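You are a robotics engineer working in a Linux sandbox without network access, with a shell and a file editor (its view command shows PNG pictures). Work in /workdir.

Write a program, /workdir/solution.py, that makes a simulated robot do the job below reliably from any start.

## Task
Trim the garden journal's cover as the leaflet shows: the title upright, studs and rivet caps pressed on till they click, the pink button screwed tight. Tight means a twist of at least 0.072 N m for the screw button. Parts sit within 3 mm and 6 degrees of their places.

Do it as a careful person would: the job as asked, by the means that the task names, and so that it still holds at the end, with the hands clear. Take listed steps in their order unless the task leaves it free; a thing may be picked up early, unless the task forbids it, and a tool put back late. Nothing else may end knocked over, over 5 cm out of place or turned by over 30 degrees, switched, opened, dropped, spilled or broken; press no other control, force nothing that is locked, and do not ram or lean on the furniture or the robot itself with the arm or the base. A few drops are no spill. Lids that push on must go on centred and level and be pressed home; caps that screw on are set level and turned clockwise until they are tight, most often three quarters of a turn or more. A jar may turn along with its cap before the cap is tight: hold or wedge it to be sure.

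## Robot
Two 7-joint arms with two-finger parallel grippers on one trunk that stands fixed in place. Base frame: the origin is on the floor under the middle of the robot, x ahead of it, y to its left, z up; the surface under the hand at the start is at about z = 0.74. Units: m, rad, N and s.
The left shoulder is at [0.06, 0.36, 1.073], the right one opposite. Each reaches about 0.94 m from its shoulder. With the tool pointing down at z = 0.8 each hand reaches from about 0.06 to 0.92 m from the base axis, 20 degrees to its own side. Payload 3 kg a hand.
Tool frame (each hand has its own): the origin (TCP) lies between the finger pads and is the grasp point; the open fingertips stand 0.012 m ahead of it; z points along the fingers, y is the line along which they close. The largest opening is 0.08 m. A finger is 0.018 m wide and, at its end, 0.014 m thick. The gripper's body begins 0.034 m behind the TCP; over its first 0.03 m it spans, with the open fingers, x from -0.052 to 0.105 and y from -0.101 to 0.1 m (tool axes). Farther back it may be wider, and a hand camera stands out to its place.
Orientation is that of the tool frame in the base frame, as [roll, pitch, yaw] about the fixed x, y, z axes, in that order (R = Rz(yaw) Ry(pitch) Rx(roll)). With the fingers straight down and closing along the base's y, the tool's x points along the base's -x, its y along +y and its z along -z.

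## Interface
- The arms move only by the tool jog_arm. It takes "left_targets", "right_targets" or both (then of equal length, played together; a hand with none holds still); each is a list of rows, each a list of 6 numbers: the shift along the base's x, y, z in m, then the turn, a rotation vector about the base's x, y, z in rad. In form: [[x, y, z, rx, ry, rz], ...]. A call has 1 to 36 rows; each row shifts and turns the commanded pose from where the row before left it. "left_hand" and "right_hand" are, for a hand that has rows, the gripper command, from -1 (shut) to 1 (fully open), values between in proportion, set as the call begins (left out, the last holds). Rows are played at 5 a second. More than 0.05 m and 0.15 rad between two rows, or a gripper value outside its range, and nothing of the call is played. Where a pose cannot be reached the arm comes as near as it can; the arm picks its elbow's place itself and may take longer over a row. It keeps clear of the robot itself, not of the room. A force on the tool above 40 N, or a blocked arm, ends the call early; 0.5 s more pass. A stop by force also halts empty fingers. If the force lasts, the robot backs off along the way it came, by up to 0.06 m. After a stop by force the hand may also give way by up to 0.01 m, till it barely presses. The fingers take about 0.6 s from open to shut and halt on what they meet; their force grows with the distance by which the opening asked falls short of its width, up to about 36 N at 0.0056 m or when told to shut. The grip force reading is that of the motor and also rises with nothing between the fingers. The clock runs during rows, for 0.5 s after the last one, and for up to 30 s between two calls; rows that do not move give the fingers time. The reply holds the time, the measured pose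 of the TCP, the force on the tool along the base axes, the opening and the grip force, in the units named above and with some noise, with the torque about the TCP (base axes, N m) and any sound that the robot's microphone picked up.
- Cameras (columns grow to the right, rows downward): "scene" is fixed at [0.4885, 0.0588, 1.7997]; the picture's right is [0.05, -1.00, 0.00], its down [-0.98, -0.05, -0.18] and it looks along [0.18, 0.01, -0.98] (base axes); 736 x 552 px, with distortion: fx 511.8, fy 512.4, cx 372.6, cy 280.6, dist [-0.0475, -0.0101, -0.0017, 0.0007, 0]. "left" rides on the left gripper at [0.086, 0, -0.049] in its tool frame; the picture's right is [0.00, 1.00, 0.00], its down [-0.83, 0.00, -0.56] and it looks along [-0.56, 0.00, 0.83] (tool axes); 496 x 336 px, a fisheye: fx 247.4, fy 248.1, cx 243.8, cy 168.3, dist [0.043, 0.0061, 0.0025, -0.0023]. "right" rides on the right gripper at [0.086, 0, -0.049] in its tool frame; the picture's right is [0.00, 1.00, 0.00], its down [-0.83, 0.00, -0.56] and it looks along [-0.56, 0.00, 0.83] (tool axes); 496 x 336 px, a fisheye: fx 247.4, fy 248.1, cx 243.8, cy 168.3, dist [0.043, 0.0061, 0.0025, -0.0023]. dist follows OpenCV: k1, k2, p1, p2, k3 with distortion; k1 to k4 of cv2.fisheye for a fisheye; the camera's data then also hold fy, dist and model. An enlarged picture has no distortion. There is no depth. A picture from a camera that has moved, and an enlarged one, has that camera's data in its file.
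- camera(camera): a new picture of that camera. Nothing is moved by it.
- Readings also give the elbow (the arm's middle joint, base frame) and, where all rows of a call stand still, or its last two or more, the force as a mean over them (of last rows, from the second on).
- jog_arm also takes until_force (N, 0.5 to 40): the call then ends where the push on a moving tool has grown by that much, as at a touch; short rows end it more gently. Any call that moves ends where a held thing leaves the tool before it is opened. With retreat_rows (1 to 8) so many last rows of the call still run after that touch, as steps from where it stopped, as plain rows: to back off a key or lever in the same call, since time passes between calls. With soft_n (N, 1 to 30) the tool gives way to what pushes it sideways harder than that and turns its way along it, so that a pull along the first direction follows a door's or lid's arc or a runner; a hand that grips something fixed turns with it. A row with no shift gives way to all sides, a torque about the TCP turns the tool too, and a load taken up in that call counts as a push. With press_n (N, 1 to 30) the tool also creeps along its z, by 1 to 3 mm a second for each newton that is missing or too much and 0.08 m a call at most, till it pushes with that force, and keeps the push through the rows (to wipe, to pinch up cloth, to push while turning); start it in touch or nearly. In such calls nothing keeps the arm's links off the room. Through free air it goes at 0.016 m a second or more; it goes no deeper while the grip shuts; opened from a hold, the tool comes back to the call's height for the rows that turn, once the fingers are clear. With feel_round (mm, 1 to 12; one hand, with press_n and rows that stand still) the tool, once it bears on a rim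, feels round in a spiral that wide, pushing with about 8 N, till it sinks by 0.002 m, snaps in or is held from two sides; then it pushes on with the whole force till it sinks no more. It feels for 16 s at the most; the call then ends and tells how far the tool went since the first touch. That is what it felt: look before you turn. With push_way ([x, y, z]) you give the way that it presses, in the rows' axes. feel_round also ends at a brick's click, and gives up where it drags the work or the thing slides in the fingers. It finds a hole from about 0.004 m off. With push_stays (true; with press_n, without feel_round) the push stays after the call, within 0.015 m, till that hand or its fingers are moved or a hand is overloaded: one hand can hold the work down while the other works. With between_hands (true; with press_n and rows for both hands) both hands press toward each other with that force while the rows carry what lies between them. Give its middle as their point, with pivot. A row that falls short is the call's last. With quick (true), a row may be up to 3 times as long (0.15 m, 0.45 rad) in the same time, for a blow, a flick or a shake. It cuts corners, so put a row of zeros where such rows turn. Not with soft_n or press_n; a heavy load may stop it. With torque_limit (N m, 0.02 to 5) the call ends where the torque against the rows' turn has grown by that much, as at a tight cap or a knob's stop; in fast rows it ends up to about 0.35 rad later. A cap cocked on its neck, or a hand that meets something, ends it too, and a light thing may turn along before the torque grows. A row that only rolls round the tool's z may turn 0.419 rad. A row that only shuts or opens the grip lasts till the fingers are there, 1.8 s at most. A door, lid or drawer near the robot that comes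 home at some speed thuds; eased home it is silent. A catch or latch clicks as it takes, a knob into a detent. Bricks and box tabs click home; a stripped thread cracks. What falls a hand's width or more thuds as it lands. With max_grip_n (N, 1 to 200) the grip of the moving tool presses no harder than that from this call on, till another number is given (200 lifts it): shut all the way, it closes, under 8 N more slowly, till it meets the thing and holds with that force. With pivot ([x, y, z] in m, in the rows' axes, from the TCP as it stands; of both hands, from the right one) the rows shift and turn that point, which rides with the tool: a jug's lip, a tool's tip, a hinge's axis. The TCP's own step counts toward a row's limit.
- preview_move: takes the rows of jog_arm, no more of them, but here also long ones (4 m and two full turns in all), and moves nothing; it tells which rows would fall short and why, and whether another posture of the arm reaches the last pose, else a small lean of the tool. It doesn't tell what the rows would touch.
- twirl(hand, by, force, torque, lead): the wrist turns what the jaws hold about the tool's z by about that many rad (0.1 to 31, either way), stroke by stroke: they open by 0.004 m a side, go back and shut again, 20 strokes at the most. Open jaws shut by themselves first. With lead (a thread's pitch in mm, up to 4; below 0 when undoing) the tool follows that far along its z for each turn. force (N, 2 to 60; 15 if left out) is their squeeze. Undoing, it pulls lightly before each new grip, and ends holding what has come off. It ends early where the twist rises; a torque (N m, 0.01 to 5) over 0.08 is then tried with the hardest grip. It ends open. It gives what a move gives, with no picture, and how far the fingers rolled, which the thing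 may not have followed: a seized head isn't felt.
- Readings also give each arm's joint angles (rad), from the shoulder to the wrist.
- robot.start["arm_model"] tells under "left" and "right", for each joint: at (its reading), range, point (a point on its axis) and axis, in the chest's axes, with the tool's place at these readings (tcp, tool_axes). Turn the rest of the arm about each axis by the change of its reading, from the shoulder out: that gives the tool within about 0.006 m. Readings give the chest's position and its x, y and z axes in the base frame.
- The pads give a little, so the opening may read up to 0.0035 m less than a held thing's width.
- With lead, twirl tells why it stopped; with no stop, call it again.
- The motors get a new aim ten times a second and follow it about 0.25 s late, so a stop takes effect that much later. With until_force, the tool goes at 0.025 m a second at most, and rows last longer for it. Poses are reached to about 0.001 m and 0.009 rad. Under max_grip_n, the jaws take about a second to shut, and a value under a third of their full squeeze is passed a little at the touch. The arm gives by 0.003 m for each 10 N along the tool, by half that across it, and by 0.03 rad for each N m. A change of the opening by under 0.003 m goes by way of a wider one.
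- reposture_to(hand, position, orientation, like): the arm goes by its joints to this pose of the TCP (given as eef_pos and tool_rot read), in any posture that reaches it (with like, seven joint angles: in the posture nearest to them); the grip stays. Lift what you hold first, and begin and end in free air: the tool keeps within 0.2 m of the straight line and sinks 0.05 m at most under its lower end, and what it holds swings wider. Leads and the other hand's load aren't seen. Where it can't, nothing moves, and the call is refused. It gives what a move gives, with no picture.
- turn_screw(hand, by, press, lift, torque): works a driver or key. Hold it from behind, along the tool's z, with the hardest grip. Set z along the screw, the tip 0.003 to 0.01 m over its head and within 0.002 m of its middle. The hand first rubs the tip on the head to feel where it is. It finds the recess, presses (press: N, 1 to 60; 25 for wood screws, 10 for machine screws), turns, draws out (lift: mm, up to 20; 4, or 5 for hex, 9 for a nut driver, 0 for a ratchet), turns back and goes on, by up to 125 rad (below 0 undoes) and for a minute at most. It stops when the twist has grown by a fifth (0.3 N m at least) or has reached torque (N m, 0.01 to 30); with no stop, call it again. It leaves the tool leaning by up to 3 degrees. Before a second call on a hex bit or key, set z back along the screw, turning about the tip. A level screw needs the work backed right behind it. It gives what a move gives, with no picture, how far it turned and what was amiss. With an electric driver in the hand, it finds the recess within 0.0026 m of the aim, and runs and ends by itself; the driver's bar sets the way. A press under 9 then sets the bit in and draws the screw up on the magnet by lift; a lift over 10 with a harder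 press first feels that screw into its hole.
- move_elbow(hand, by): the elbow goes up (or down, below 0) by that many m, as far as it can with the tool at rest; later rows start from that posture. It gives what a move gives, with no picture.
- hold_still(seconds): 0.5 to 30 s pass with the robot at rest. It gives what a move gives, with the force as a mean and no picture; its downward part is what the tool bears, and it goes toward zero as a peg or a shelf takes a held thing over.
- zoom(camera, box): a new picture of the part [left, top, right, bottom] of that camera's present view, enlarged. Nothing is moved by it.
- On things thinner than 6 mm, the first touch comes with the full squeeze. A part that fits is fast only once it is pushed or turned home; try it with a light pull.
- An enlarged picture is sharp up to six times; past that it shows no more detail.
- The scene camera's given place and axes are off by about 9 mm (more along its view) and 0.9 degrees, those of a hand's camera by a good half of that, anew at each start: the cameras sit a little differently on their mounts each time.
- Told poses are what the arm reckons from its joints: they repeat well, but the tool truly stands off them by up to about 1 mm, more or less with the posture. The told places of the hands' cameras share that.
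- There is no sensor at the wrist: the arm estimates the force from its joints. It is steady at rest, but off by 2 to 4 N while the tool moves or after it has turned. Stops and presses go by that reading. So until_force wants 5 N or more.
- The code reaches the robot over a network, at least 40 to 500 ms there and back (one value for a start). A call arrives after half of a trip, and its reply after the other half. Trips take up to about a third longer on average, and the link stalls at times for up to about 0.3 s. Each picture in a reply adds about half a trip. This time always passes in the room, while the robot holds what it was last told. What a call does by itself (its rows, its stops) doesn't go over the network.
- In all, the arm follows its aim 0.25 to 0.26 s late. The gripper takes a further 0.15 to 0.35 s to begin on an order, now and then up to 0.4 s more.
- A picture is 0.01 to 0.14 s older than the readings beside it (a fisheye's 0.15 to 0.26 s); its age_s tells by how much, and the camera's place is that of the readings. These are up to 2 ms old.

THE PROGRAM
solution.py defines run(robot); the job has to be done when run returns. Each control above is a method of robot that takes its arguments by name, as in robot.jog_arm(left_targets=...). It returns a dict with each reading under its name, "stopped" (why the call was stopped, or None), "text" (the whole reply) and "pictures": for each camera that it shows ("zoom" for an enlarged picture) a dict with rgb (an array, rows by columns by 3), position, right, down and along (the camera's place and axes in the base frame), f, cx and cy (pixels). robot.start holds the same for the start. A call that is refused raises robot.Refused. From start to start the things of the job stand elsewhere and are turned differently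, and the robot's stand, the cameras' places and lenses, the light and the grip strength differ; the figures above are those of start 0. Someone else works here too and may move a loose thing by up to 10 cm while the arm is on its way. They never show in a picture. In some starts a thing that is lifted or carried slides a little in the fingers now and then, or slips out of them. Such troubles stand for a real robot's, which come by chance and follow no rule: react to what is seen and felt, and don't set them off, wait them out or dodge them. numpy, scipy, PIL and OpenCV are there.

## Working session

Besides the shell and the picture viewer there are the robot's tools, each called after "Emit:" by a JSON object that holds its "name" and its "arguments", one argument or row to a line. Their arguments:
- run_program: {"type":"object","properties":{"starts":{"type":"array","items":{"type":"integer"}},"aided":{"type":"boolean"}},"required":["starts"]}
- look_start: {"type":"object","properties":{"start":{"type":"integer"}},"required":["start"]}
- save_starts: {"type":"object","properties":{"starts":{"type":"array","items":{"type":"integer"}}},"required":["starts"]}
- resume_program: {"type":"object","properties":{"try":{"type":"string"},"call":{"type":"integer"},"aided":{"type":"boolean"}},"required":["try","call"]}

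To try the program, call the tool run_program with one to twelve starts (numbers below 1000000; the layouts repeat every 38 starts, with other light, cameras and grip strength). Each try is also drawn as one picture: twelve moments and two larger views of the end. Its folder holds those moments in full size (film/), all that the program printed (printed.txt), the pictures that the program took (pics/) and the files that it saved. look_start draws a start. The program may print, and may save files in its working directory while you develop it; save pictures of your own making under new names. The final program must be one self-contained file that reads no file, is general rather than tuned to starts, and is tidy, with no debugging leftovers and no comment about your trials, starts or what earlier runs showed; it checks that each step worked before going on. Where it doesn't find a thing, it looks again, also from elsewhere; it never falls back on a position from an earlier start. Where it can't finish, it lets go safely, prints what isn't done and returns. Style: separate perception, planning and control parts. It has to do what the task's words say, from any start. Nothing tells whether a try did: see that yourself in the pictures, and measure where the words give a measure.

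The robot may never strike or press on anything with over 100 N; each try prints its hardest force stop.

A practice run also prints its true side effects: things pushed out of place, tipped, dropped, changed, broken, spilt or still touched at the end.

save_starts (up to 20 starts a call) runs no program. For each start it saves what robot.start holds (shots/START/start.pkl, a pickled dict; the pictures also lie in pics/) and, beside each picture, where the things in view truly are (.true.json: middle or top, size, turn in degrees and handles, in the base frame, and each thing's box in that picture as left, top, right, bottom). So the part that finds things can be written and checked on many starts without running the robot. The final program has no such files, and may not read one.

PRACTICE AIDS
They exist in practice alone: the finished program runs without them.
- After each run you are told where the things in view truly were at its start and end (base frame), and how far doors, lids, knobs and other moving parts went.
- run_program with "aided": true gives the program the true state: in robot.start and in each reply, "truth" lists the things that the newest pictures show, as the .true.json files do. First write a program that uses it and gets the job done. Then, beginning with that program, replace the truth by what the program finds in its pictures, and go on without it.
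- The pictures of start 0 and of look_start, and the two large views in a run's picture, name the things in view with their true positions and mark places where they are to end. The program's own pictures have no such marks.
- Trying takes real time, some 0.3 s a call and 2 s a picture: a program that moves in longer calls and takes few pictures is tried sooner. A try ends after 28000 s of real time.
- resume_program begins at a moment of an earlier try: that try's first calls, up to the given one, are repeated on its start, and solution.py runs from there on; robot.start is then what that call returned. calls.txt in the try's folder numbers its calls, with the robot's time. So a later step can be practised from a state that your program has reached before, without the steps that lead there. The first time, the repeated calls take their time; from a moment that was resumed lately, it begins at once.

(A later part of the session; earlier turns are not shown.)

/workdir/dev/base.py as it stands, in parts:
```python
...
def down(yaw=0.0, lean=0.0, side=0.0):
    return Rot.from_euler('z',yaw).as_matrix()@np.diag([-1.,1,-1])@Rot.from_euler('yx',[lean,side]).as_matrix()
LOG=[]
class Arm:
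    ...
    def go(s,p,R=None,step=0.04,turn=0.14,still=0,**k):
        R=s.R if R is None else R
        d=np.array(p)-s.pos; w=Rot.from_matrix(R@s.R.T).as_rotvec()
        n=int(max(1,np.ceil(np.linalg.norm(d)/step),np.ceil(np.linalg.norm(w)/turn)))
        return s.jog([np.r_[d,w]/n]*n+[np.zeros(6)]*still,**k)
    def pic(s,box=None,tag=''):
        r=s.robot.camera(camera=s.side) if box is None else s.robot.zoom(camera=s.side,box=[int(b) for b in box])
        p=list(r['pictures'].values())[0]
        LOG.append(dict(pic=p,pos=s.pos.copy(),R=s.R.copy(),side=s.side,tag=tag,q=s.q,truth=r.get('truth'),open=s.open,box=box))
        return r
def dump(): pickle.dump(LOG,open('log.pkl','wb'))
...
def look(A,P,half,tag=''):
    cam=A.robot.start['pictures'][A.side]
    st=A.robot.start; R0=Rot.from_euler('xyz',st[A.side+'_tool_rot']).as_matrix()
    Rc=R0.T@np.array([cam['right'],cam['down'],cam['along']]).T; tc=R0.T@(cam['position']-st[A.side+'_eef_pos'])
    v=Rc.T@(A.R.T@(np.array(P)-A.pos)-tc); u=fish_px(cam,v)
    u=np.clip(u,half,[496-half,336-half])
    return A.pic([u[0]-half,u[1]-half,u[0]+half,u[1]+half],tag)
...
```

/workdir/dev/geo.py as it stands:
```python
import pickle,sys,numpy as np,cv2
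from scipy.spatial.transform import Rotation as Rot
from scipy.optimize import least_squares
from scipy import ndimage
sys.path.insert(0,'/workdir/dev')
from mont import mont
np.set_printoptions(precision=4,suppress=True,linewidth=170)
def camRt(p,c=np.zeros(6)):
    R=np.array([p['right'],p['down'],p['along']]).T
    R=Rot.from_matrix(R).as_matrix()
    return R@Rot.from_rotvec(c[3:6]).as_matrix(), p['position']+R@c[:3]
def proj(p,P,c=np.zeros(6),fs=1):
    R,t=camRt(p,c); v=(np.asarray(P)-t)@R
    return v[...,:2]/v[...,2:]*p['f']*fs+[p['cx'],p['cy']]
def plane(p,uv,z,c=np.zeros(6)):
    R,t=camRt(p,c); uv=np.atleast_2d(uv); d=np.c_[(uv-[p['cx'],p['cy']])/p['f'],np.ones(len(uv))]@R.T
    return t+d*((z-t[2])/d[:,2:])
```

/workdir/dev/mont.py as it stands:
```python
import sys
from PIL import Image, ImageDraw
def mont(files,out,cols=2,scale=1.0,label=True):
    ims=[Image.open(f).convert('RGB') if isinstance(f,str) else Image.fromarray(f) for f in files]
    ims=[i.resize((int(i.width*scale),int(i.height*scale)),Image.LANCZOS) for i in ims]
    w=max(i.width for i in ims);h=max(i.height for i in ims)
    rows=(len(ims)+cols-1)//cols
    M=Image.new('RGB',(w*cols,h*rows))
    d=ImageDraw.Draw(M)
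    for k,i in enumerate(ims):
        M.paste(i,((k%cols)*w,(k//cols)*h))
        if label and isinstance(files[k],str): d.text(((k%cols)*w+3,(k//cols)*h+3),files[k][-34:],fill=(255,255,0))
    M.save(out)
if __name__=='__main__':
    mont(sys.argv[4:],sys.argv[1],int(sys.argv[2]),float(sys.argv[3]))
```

```bash
cd /workdir
cat > dev/s9.py <<'E'
from geo import *
C=pickle.load(open('dev/cal0.pkl','rb'))
A=np.linspace(0,2*np.pi,72,endpoint=False)
def hull(p,c,centre,prof):
    P=np.concatenate([np.c_[r*np.cos(A),r*np.sin(A),0*A+z] for r,z in prof])*1e-3+centre
    return cv2.convexHull(proj(p,P,c).astype(np.float32))
def sd(h,pts): return np.array([cv2.pointPolygonTest(h,(float(u),float(v)),True) for u,v in pts])
def contour(b,uv,th):
    b=cv2.resize(b,None,fx=3,fy=3,interpolation=cv2.INTER_CUBIC)
    cs=[c[:,0]/3-1/3 for c in cv2.findContours((b>th).astype(np.uint8),cv2.RETR_EXTERNAL,cv2.CHAIN_APPROX_NONE)[0] if len(c)>100]
    c=min(cs,key=lambda c:np.linalg.norm(c.mean(0)-uv)); return c[::max(1,len(c)//100)]
L=[l for l in pickle.load(open('runs/006_start0/log.pkl','rb')) if l['tag']=='post']
J=np.array([0.7305,0.046,0.7815])
for k,l in enumerate(L):
    o=J+([0,0,0],[.0594,.035,0],[-.053,.024,0],[-.058,-.006,0],[-.074,.054,0])[k//2]
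    p=l['pic']; f=np.log(p['rgb'].astype(np.float32)+8); b=cv2.GaussianBlur(f[...,0]-0.5*f[...,1]-0.5*f[...,2],(0,0),1); b-=np.median(b[150:350,150:350])
    pts=contour(b,proj(p,o+[0,0,.004],C['left']),0.28)
    s=least_squares(lambda x:sd(hull(p,C['left'],o+[x[0]*1e-3,x[1]*1e-3,0],[(x[2],0),(x[2],x[3]-x[4]),(x[5],x[3])]),pts),[0,0,2,10,2,1],diff_step=None,jac='2-point',x_scale=1,loss='soft_l1') if 0 else None
    F=lambda x:sd(hull(p,C['left'],o+[(x[0]-10)*1e-3,(x[1]-10)*1e-3,0],[(x[2],0),(x[2],x[3]-x[4]),(x[5],x[3])]),pts)
    s=least_squares(F,[10,10,2,10,2,1],diff_step=3e-3,loss='soft_l1'); print(k//2,np.round(s.x-[10,10,0,0,0,0],2),np.std(s.fun).round(2))
L=pickle.load(open('runs/004_start0/log.pkl','rb'))
for name,ids,o,R,H in (('button',(39,40,41),[0.71,-0.16,0.74],12,16),('stud',(42,43,44),[0.774,-0.347,0.74],10.5,12),('cap',(45,46,47),[0.639,-0.264,0.74],6,11)):
    D=[]
    for i in ids:
        p=L[i]['pic']; f=p['rgb'].astype(np.float32)
        if name=='cap': b=-cv2.GaussianBlur(f[...,2],(0,0),1); th=np.median(b)*0.5
        else: b=cv2.GaussianBlur(f[...,0]-f[...,2],(0,0),1); th=-3
        D.append((p,contour(b,proj(p,np.array(o)+[0,0,.005],C['right']),th)))
    def F(x):
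        r,h1,h2,h3=x[6:10]
        return np.concatenate([sd(hull(p,C['right'],np.array(o)+[(x[2*k]-10)*1e-3,(x[2*k+1]-10)*1e-3,0],[(r-.5,0),(r,x[10]),(r,h1),(r*.87,h2),(r*.55,h3),(0,H)]),pts) for k,(p,pts) in enumerate(D)])
    s=least_squares(F,[10]*6+[R,H*.6,H*.8,H*.93,1],diff_step=3e-3,loss='soft_l1'); print(name,np.round(s.x,2),np.std(s.fun).round(2))
ims=[]
for i,o,yaw in ((14,[0.811,0.305,0.760],-91),(15,[0.746,0.307,0.761],-91),(38,[0.789,-0.154,0.762],-104),(18,[0.675,0.343,0.761],-91)):
    a,b=np.meshgrid(np.arange(-.05,.05,.000125),np.arange(.03,-.03,-.000125))
    uv=proj(L[i]['pic'],o+np.dstack([a,b,0*a])@Rot.from_euler('z',yaw,degrees=True).as_matrix().T,C[L[i]['side']]).astype(np.float32)
    im=cv2.remap(L[i]['pic']['rgb'],uv[...,0],uv[...,1],cv2.INTER_CUBIC)
    im[::4,::80]=(0,255,0); im[::80,::4]=(0,255,0); ims.append(im)
mont(ims,'v/a.png',2,1)
E
python3 dev/s9.py
```

```text
0 [ 0.59 -0.07  1.98 17.33  0.6   0.3 ] 0.79
0 [-0.05 -0.61  1.97 17.67  1.57  1.15] 0.21
1 [ 0.06 -0.06  1.99 12.57  1.47  1.23] 0.23
1 [-0.33 -0.52  1.95 11.64  1.89  1.97] 0.75
2 [ 0.29 -0.2   1.98  9.99  1.48  1.22] 0.24
2 [-0.01 -0.42  1.96 10.06  1.49  1.22] 0.2
3 [ 1.06 -0.12  1.5   8.36  2.31 -0.  ] 0.35
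3 [ 0.47 -0.48  1.5   8.64  2.79  0.  ] 0.51
4 [ 0.29 -0.08  1.9   9.48  1.98  1.  ] 5.52
4 [ 0.   -0.51  1.88 10.07  2.81  1.  ] 5.52
button [ 9.81  9.96  8.39  9.82  9.79  8.89 11.96  9.93 12.73 15.36  4.72] 1.16
stud [ 9.34  9.97  7.36  9.12  9.59  8.07 10.39  7.72  9.99 12.04  0.34] 0.39
cap [10.11  9.15  8.19  9.07 10.25  8.49  6.33  6.37  8.57  9.81  0.35] 5.18
```

View /workdir/v/a.png

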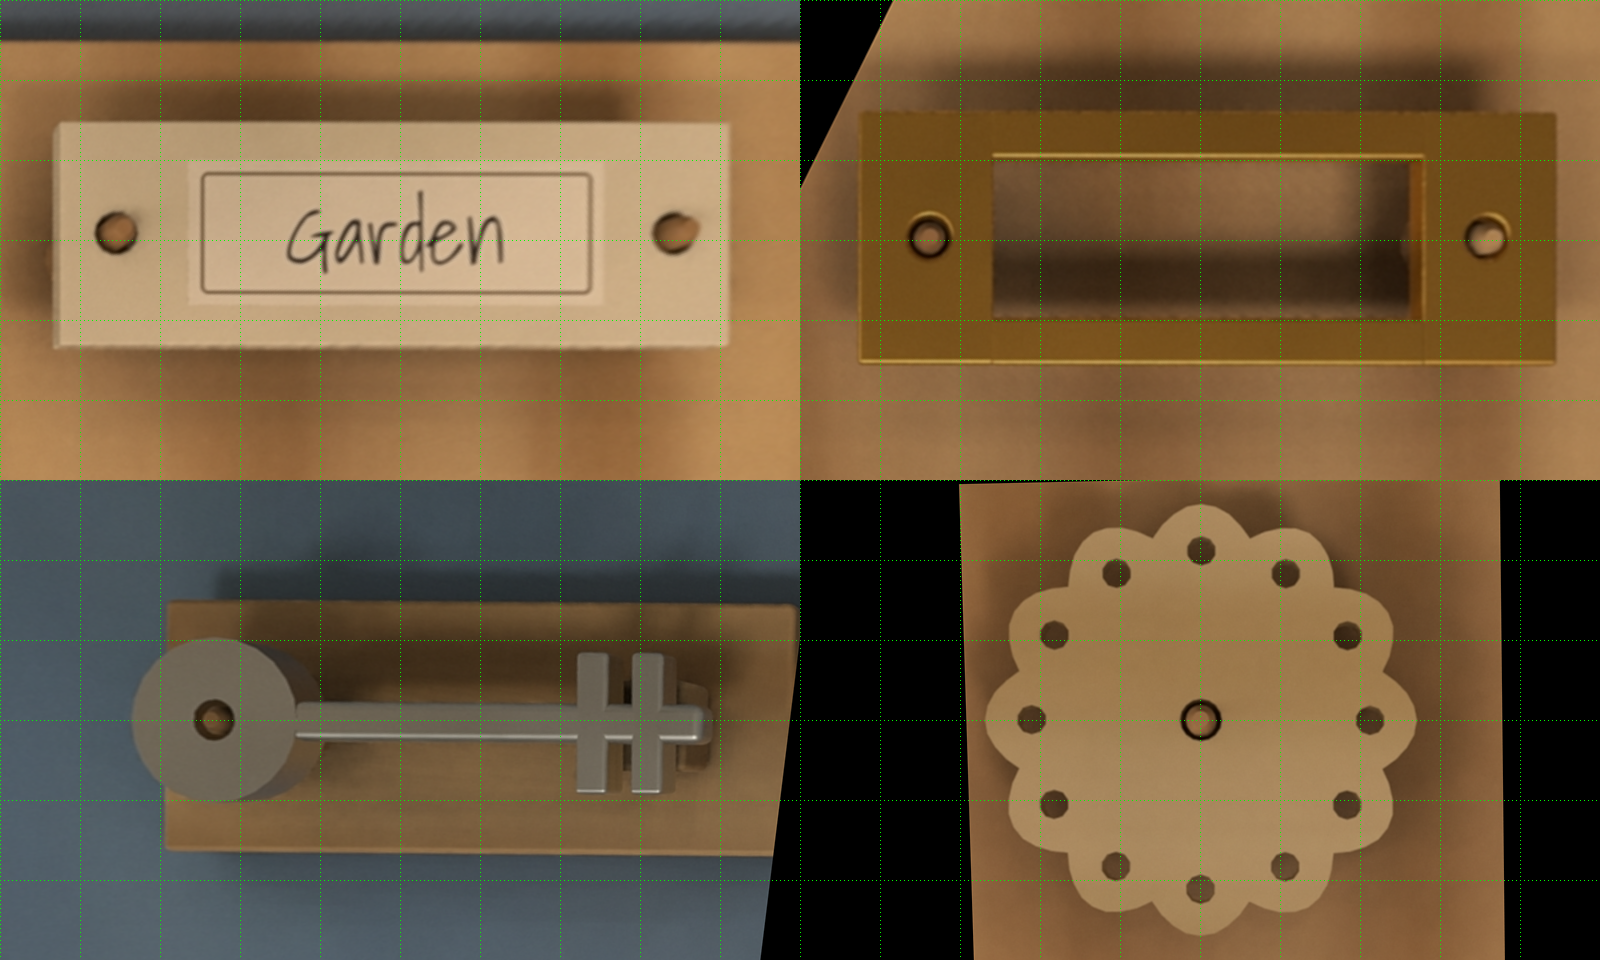

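```bash
cd /workdir
cat > dev/e6.py <<'E'
def reach(A,p,R):
    S=np.array([0.06,0.36 if A.side=='left' else -0.36,1.073]); d=np.array(p)-0.207*R[:,2]-S; a=d@R[:,2]
    return np.hypot(a,np.linalg.norm(d-a*R[:,2])-0.088)
def az(A,P): return np.arctan2(P[1]-(0.36 if A.side=='left' else -0.36),P[0]-0.06)
def clamp(A,p,R):
    p=np.array(p,float); a=az(A,p)
    while reach(A,p,R)>0.708 or p[0]>0.82: p[:2]-=0.002*np.array([np.cos(a),np.sin(a)])
    return p
def aim2(A,P,dist,yaw,lean,side=0,**k):
    R=down(yaw,lean,side); A.go(clamp(A,np.array(P)-R@(np.array([0.086,0,-0.049])+dist*np.array([-0.56,0,0.83])),R),R,still=2,**k)
def run(robot):
    L=Arm(robot,'left');R=Arm(robot,'right')
    T={(t['name'],*t['centre']):t for t in robot.start['truth']}
    R.go([0.5,-0.3,1.03],down(0,0.4))
    for A,s in ((L,1),(R,-1)):
        y=0.27 if s==1 else -0.17
        for x in (0.58,0.76):
            A.go(clamp(A,[x,y,1.03],down(0,0.4)),down(0,0.4),still=2,width=0.08)
            r=A.pic([80,0,416,336],'S')
        A.go([0.5,0.3*s,0.95],down(0,0.4),still=2,width=0.03)
        look(A,A.pos+A.R@[0.005,0,0.003],85,'F')
    J=[t for t in T.values() if 'journal' in t['name']][0]['centre']; J=[J[0],J[1],0.785]
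    for A,s in ((L,1),(R,-1)):
        a=az(A,J)
        for yaw,lean,d,side in ((0,0.1,.22,0),(1.2*s,0,.2,0),(0,-0.3,.22,0.2),(-1.2*s,0,.2,0),(-2.4*s,0.3,.2,0)):
            aim2(A,J,d,a+yaw,lean,side,width=0.08)
            look(A,J,125,'J')
        aim2(A,J,.2,a,0)
        T={(t['name'],*t['centre']):t for l in LOG for t in l['truth']}
        for t in T.values():
            P=np.array(t['centre'])
            if t['name'].split()[1] in ('journal','board','rest') or (P[1]>0)!=(s==1): continue
            yaw=az(A,P)
            if t['name'].split()[1] in ('card','frame','charm'): yaw=np.radians(t['yaw'])+(0 if s==1 else np.pi)
            elif P[0]>0.78: yaw-=s*1.6
            A.go(clamp(A,[P[0],P[1],0.83],down(yaw)),down(yaw),still=2); look(A,P,95,t['name']); LOG[-1]['thing']=t
        A.go([0.5,0.35*s,0.95],down(0))
    dump()
E
cat dev/base.py dev/e6.py > solution.py
```

```text
(no output)
```

Emit:
{"name": "run_program", "arguments": {
  "starts": [1,3,6,11,15,17],
  "aided": true
}}

```text
start 1: the program crashed; ended at 59 s after 36 calls; force stops 0; side effects: none; picture: runs/008_start1/film.png
truly, at the start (base frame, m): title card middle [0.672, 0.376, 0.758], turned -103.0 degrees; label frame middle [0.609, 0.39, 0.759], turned -103.0 degrees; lace rosette middle [0.547, 0.441, 0.759], turned -103.0 degrees; copper bezel middle [0.528, 0.36, 0.76], turned -103.0 degrees; key charm middle [0.655, -0.092, 0.759], turned -74.0 degrees; corner stud middle [0.48, -0.112, 0.746], turned 54.0 degrees; corner stud middle [0.765, -0.15, 0.746], turned -96.0 degrees; corner stud middle [0.566, -0.123, 0.746], turned 151.0 degrees; corner stud middle [0.773, -0.035, 0.746], turned -141.0 degrees; rivet cap middle [0.728, -0.001, 0.745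], turned -158.0 degrees; rivet cap middle [0.824, -0.032, 0.745], turned 20.0 degrees; rivet cap middle [0.489, 0.177, 0.745], turned 102.0 degrees; screw button middle [0.655, 0.021, 0.748], turned 40.0 degrees; peg board middle [0.602, 0.392, 0.751], turned -103.0 degrees; garden journal middle [0.69, 0.15, 0.774], turned -90.0 degrees
truly, at the end (base frame, m): title card middle [0.672, 0.376, 0.758], turned -103.0 degrees; label frame middle [0.609, 0.39, 0.759], turned -103.0 degrees; lace rosette middle [0.547, 0.441, 0.759], turned -103.0 degrees; copper bezel middle [0.528, 0.36, 0.76], turned -103.0 degrees; key charm middle [0.655, -0.092, 0.759], turned -74.0 degrees; corner stud middle [0.48, -0.112, 0.746], turned 54.0 degrees; corner stud middle [0.765, -0.15, 0.746], turned -96.0 degrees; corner stud middle [0.566, -0.123, 0.746], turned 151.0 degrees; corner stud middle [0.773, -0.035, 0.746], turned -141.0 degrees; rivet cap middle [0.728, -0.001, 0.745], turned -158.0 degrees; rivet cap middle [0.824, -0.032, 0.745], turned 20.0 degrees; rivet cap middle [0.489, 0.177, 0.745], turned 102.0 degrees; screw button middle [0.655, 0.021, 0.748], turned 40.0 degrees; charm rest middle [0.655, -0.092, 0.751], turned -74.0 degrees; garden journal middle [0.69, 0.15, 0.774], turned -90.0 degrees; leaflet middle [1.009, 0.141, 0.873], turned -88.0 degrees
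Traceback (most recent call last):
  File "solution.py", line 76, in run
    if t['name'].split()[1] in ('journal','board','rest') or (P[1]>0)!=(s==1): continue
       ~~~~~~~~~~~~~~~~~^^^
IndexError: list index out of range

start 3: the program crashed; ended at 52 s after 36 calls; force stops 0; side effects: none; picture: runs/008_start3/film.png
truly, at the start (base frame, m): title card middle [0.855, 0.315, 0.758], turned -86.0 degrees; label frame middle [0.79, 0.311, 0.759], turned -86.0 degrees; lace rosette middle [0.716, 0.341, 0.759], turned -86.0 degrees; copper bezel middle [0.721, 0.258, 0.76], turned -86.0 degrees; key charm middle [0.755, -0.185, 0.759], turned -91.0 degrees; corner stud middle [0.507, -0.101, 0.746], turned -120.0 degrees; corner stud middle [0.852, -0.3, 0.746], turned -59.0 degrees; corner stud middle [0.539, 0.053, 0.746], turned 44.0 degrees; corner stud middle [0.773, -0.1, 0.746], turned 78.0 degrees; rivet cap middle [0.869, -0.068, 0.745], turned -56.0 degrees; rivet cap middle [0.686, -0.105, 0.745], turned 19.0 degrees; rivet cap middle [0.814, -0.116, 0.745], turned -165.0 degrees; screw button middle [0.884, 0.044, 0.748], turned -69.0 degrees; garden journal middle [0.74, 0.1, 0.774], turned -90.0 degrees; charm rest middle [0.755, -0.184, 0.751], turned -91.0 degrees; peg board middle [0.783, 0.31, 0.751], turned -86.0 degrees
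truly, at the end (base frame, m): title card middle [0.855, 0.315, 0.758], turned -86.0 degrees; label frame middle [0.79, 0.311, 0.759], turned -86.0 degrees; lace rosette middle [0.716, 0.341, 0.759], turned -86.0 degrees; copper bezel middle [0.721, 0.258, 0.76], turned -86.0 degrees; key charm middle [0.755, -0.185, 0.759], turned -91.0 degrees; corner stud middle [0.507, -0.101, 0.746], turned -120.0 degrees; corner stud middle [0.852, -0.3, 0.746], turned -59.0 degrees; corner stud middle [0.539, 0.053, 0.746], turned 44.0 degrees; corner stud middle [0.773, -0.1, 0.746], turned 78.0 degrees; rivet cap middle [0.869, -0.068, 0.745], turned -56.0 degrees; rivet cap middle [0.686, -0.105, 0.745], turned 19.0 degrees; rivet cap middle [0.814, -0.116, 0.745], turned -165.0 degrees; screw button middle [0.884, 0.044, 0.748], turned -69.0 degrees; garden journal middle [0.74, 0.1, 0.774], turned -90.0 degrees; leaflet middle [1.022, 0.142, 0.873], turned -89.0 degrees; peg board middle [0.783, 0.31, 0.751], turned -86.0 degrees
Traceback (most recent call last):
  File "solution.py", line 76, in run
    if t['name'].split()[1] in ('journal','board','rest') or (P[1]>0)!=(s==1): continue
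       ~~~~~~~~~~~~~~~~~^^^
IndexError: list index out of range

start 6: the program crashed; ended at 57 s after 38 calls; force stops 0; side effects: none; picture: runs/008_start6/film.png
truly, at the start (base frame, m): title card middle [0.864, 0.434, 0.758], turned -82.0 degrees; label frame middle [0.8, 0.424, 0.759], turned -82.0 degrees; lace rosette middle [0.724, 0.449, 0.759], turned -82.0 degrees; copper bezel middle [0.736, 0.367, 0.76], turned -82.0 degrees; key charm middle [0.691, -0.009, 0.759], turned -61.0 degrees; corner stud middle [0.7, -0.107, 0.746], turned 79.0 degrees; corner stud middle [0.801, 0.031, 0.746], turned 47.0 degrees; corner stud middle [0.504, -0.075, 0.746], turned -29.0 degrees; corner stud middle [0.815, -0.218, 0.746], turned 44.0 degrees; rivet cap middle [0.675, 0.075, 0.745], turned 14.0 degrees; rivet cap middle [0.697, -0.222, 0.745], turned 171.0 degrees; rivet cap middle [0.635, -0.126, 0.745], turned 76.0 degrees; screw button middle [0.597, 0.017, 0.748], turned 92.0 degrees; charm rest middle [0.691, -0.008, 0.751], turned -61.0 degrees; garden journal middle [0.74, 0.2, 0.774], turned -90.0 degrees; peg board middle [0.793, 0.423, 0.751], turned -82.0 degrees
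truly, at the end (base frame, m): title card middle [0.864, 0.434, 0.758], turned -82.0 degrees; label frame middle [0.8, 0.424, 0.759], turned -82.0 degrees; lace rosette middle [0.724, 0.449, 0.759], turned -82.0 degrees; copper bezel middle [0.736, 0.367, 0.76], turned -82.0 degrees; key charm middle [0.691, -0.009, 0.759], turned -61.0 degrees; corner stud middle [0.7, -0.107, 0.746], turned 79.0 degrees; corner stud middle [0.801, 0.031, 0.746], turned 47.0 degrees; corner stud middle [0.504, -0.075, 0.746], turned -29.0 degrees; corner stud middle [0.815, -0.218, 0.746], turned 44.0 degrees; rivet cap middle [0.675, 0.075, 0.745], turned 14.0 degrees; rivet cap middle [0.697, -0.222, 0.745], turned 171.0 degrees; rivet cap middle [0.635, -0.126, 0.745], turned 76.0 degrees; screw button middle [0.597, 0.017, 0.748], turned 92.0 degrees; charm rest middle [0.691, -0.008, 0.751], turned -61.0 degrees; garden journal middle [0.74, 0.2, 0.774], turned -90.0 degrees
Traceback (most recent call last):
  File "solution.py", line 76, in run
    if t['name'].split()[1] in ('journal','board','rest') or (P[1]>0)!=(s==1): continue
       ~~~~~~~~~~~~~~~~~^^^
IndexError: list index out of range

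start 11: the program crashed; ended at 51 s after 34 calls; force stops 0; side effects: none; picture: runs/008_start11/film.png
truly, at the start (base frame, m): title card middle [0.67, 0.28, 0.758], turned -56.0 degrees; label frame middle [0.617, 0.243, 0.759], turned -56.0 degrees; lace rosette middle [0.537, 0.232, 0.759], turned -56.0 degrees; copper bezel middle [0.584, 0.163, 0.76], turned -56.0 degrees; key charm middle [0.748, -0.256, 0.759], turned -119.0 degrees; corner stud middle [0.585, -0.32, 0.746], turned -116.0 degrees; corner stud middle [0.607, -0.185, 0.746], turned -25.0 degrees; corner stud middle [0.689, -0.162, 0.746], turned 76.0 degrees; corner stud middle [0.628, -0.12, 0.746], turned 71.0 degrees; rivet cap middle [0.831, 0.044, 0.745], turned 29.0 degrees; rivet cap middle [0.78, -0.118, 0.745], turned 174.0 degrees; rivet cap middle [0.637, -0.346, 0.745], turned -140.0 degrees; screw button middle [0.846, -0.361, 0.748], turned -16.0 degrees; charm rest middle [0.749, -0.255, 0.751], turned -119.0 degrees; garden journal middle [0.69, 0.0, 0.774], turned -90.0 degrees; peg board middle [0.61, 0.239, 0.751], turned -56.0 degrees
truly, at the end (base frame, m): title card middle [0.67, 0.28, 0.758], turned -56.0 degrees; label frame middle [0.617, 0.243, 0.759], turned -56.0 degrees; lace rosette middle [0.537, 0.232, 0.759], turned -56.0 degrees; copper bezel middle [0.584, 0.163, 0.76], turned -56.0 degrees; key charm middle [0.748, -0.256, 0.759], turned -119.0 degrees; corner stud middle [0.585, -0.32, 0.746], turned -116.0 degrees; corner stud middle [0.607, -0.185, 0.746], turned -25.0 degrees; corner stud middle [0.689, -0.162, 0.746], turned 76.0 degrees; corner stud middle [0.628, -0.12, 0.746], turned 71.0 degrees; rivet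 cap middle [0.831, 0.044, 0.745], turned 29.0 degrees; rivet cap middle [0.78, -0.118, 0.745], turned 174.0 degrees; rivet cap middle [0.637, -0.346, 0.745], turned -140.0 degrees; screw button middle [0.846, -0.361, 0.748], turned -16.0 degrees; garden journal middle [0.69, 0.0, 0.774], turned -90.0 degrees; leaflet middle [0.971, -0.071, 0.873], turned -85.0 degrees; peg board middle [0.61, 0.239, 0.751], turned -56.0 degrees
Traceback (most recent call last):
  File "solution.py", line 76, in run
    if t['name'].split()[1] in ('journal','board','rest') or (P[1]>0)!=(s==1): continue
       ~~~~~~~~~~~~~~~~~^^^
IndexError: list index out of range

start 15: the program crashed; ended at 43 s after 32 calls; force stops 0; side effects: none; picture: runs/008_start15/film.png
truly, at the start (base frame, m): title card middle [0.811, 0.348, 0.758], turned -76.0 degrees; label frame middle [0.748, 0.332, 0.759], turned -76.0 degrees; lace rosette middle [0.669, 0.348, 0.759], turned -76.0 degrees; copper bezel middle [0.69, 0.268, 0.76], turned -76.0 degrees; key charm middle [0.788, -0.146, 0.759], turned -116.0 degrees; corner stud middle [0.886, -0.043, 0.746], turned 37.0 degrees; corner stud middle [0.858, -0.171, 0.746], turned -37.0 degrees; corner stud middle [0.633, -0.316, 0.746], turned 51.0 degrees; corner stud middle [0.61, -0.047, 0.746], turned 167.0 degrees; rivet cap middle [0.561, -0.03, 0.745], turned -42.0 degrees; rivet cap middle [0.843, -0.014, 0.745], turned 123.0 degrees; rivet cap middle [0.681, -0.302, 0.745], turned 34.0 degrees; screw button middle [0.692, -0.027, 0.748], turned -120.0 degrees; charm rest middle [0.788, -0.145, 0.751], turned -116.0 degrees; garden journal middle [0.74, 0.1, 0.774], turned -90.0 degrees; peg board middle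 [0.74, 0.33, 0.751], turned -76.0 degrees
truly, at the end (base frame, m): title card middle [0.811, 0.348, 0.758], turned -76.0 degrees; label frame middle [0.748, 0.332, 0.759], turned -76.0 degrees; lace rosette middle [0.669, 0.348, 0.759], turned -76.0 degrees; copper bezel middle [0.69, 0.268, 0.76], turned -76.0 degrees; key charm middle [0.788, -0.146, 0.759], turned -116.0 degrees; corner stud middle [0.886, -0.043, 0.746], turned 37.0 degrees; corner stud middle [0.858, -0.171, 0.746], turned -37.0 degrees; corner stud middle [0.633, -0.316, 0.746], turned 51.0 degrees; corner stud middle [0.61, -0.047, 0.746], turned 167.0 degrees; rivet cap middle [0.561, -0.03, 0.745], turned -42.0 degrees; rivet cap middle [0.843, -0.014, 0.745], turned 123.0 degrees; rivet cap middle [0.681, -0.302, 0.745], turned 34.0 degrees; screw button middle [0.692, -0.027, 0.748], turned -120.0 degrees; peg board middle [0.74, 0.33, 0.751], turned -76.0 degrees; garden journal middle [0.74, 0.1, 0.774], turned -90.0 degrees; charm rest middle [0.788, -0.145, 0.751], turned -116.0 degrees
Traceback (most recent call last):
  File "solution.py", line 76, in run
    if t['name'].split()[1] in ('journal','board','rest') or (P[1]>0)!=(s==1): continue
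       ~~~~~~~~~~~~~~~~~^^^
IndexError: list index out of range

start 17: the program crashed; ended at 52 s after 38 calls; force stops 0; side effects: none; picture: runs/008_start17/film.png
truly, at the start (base frame, m): title card middle [0.771, 0.286, 0.758], turned -88.0 degrees; label frame middle [0.706, 0.284, 0.759], turned -88.0 degrees; lace rosette middle [0.633, 0.316, 0.759], turned -88.0 degrees; copper bezel middle [0.635, 0.233, 0.76], turned -88.0 degrees; key charm middle [0.81, -0.171, 0.759], turned -113.0 degrees; corner stud middle [0.876, 0.185, 0.746], turned 122.0 degrees; corner stud middle [0.528, 0.083, 0.746], turned -166.0 degrees; corner stud middle [0.586, -0.25, 0.746], turned -86.0 degrees; corner stud middle [0.761, -0.318, 0.746], turned 170.0 degrees; rivet cap middle [0.591, 0.102, 0.745], turned -52.0 degrees; rivet cap middle [0.679, -0.221, 0.745], turned -83.0 degrees; rivet cap middle [0.599, -0.16, 0.745], turned 78.0 degrees; screw button middle [0.885, -0.193, 0.748], turned 140.0 degrees; peg board middle [0.698, 0.283, 0.751], turned -88.0 degrees; charm rest middle [0.81, -0.17, 0.751], turned -113.0 degrees; garden journal middle [0.74, 0.05, 0.774], turned -90.0 degrees
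truly, at the end (base frame, m): title card middle [0.771, 0.286, 0.758], turned -88.0 degrees; label frame middle [0.706, 0.284, 0.759], turned -88.0 degrees; lace rosette middle [0.633, 0.316, 0.759], turned -88.0 degrees; copper bezel middle [0.635, 0.233, 0.76], turned -88.0 degrees; key charm middle [0.81, -0.171, 0.759], turned -113.0 degrees; corner stud middle [0.876, 0.185, 0.746], turned 122.0 degrees; corner stud middle [0.528, 0.083, 0.746], turned -166.0 degrees; corner stud middle [0.586, -0.25, 0.746], turned -86.0 degrees; corner stud middle [0.761, -0.318, 0.746], turned 170.0 degrees; rivet cap middle [0.591, 0.102, 0.745], turned -52.0 degrees; rivet cap middle [0.679, -0.221, 0.745], turned -83.0 degrees; rivet cap middle [0.599, -0.16, 0.745], turned 78.0 degrees; screw button middle [0.885, -0.193, 0.748], turned 140.0 degrees; garden journal middle [0.74, 0.05, 0.774], turned -90.0 degrees; peg board middle [0.698, 0.283, 0.751], turned -88.0 degrees; charm rest middle [0.81, -0.17, 0.751], turned -113.0 degrees
Traceback (most recent call last):
  File "solution.py", line 76, in run
    if t['name'].split()[1] in ('journal','board','rest') or (P[1]>0)!=(s==1): continue
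       ~~~~~~~~~~~~~~~~~^^^
IndexError: list index out of range
```

```bash
cd /workdir; sed -i "s/split()\[1\] in ('journal','board','rest')/split()[-1] in ('journal','board','rest','leaflet')/; s/split()\[1\]/split()[-1]/" dev/e6.py; cat dev/base.py dev/e6.py > solution.py
```

```text
(no output)
```

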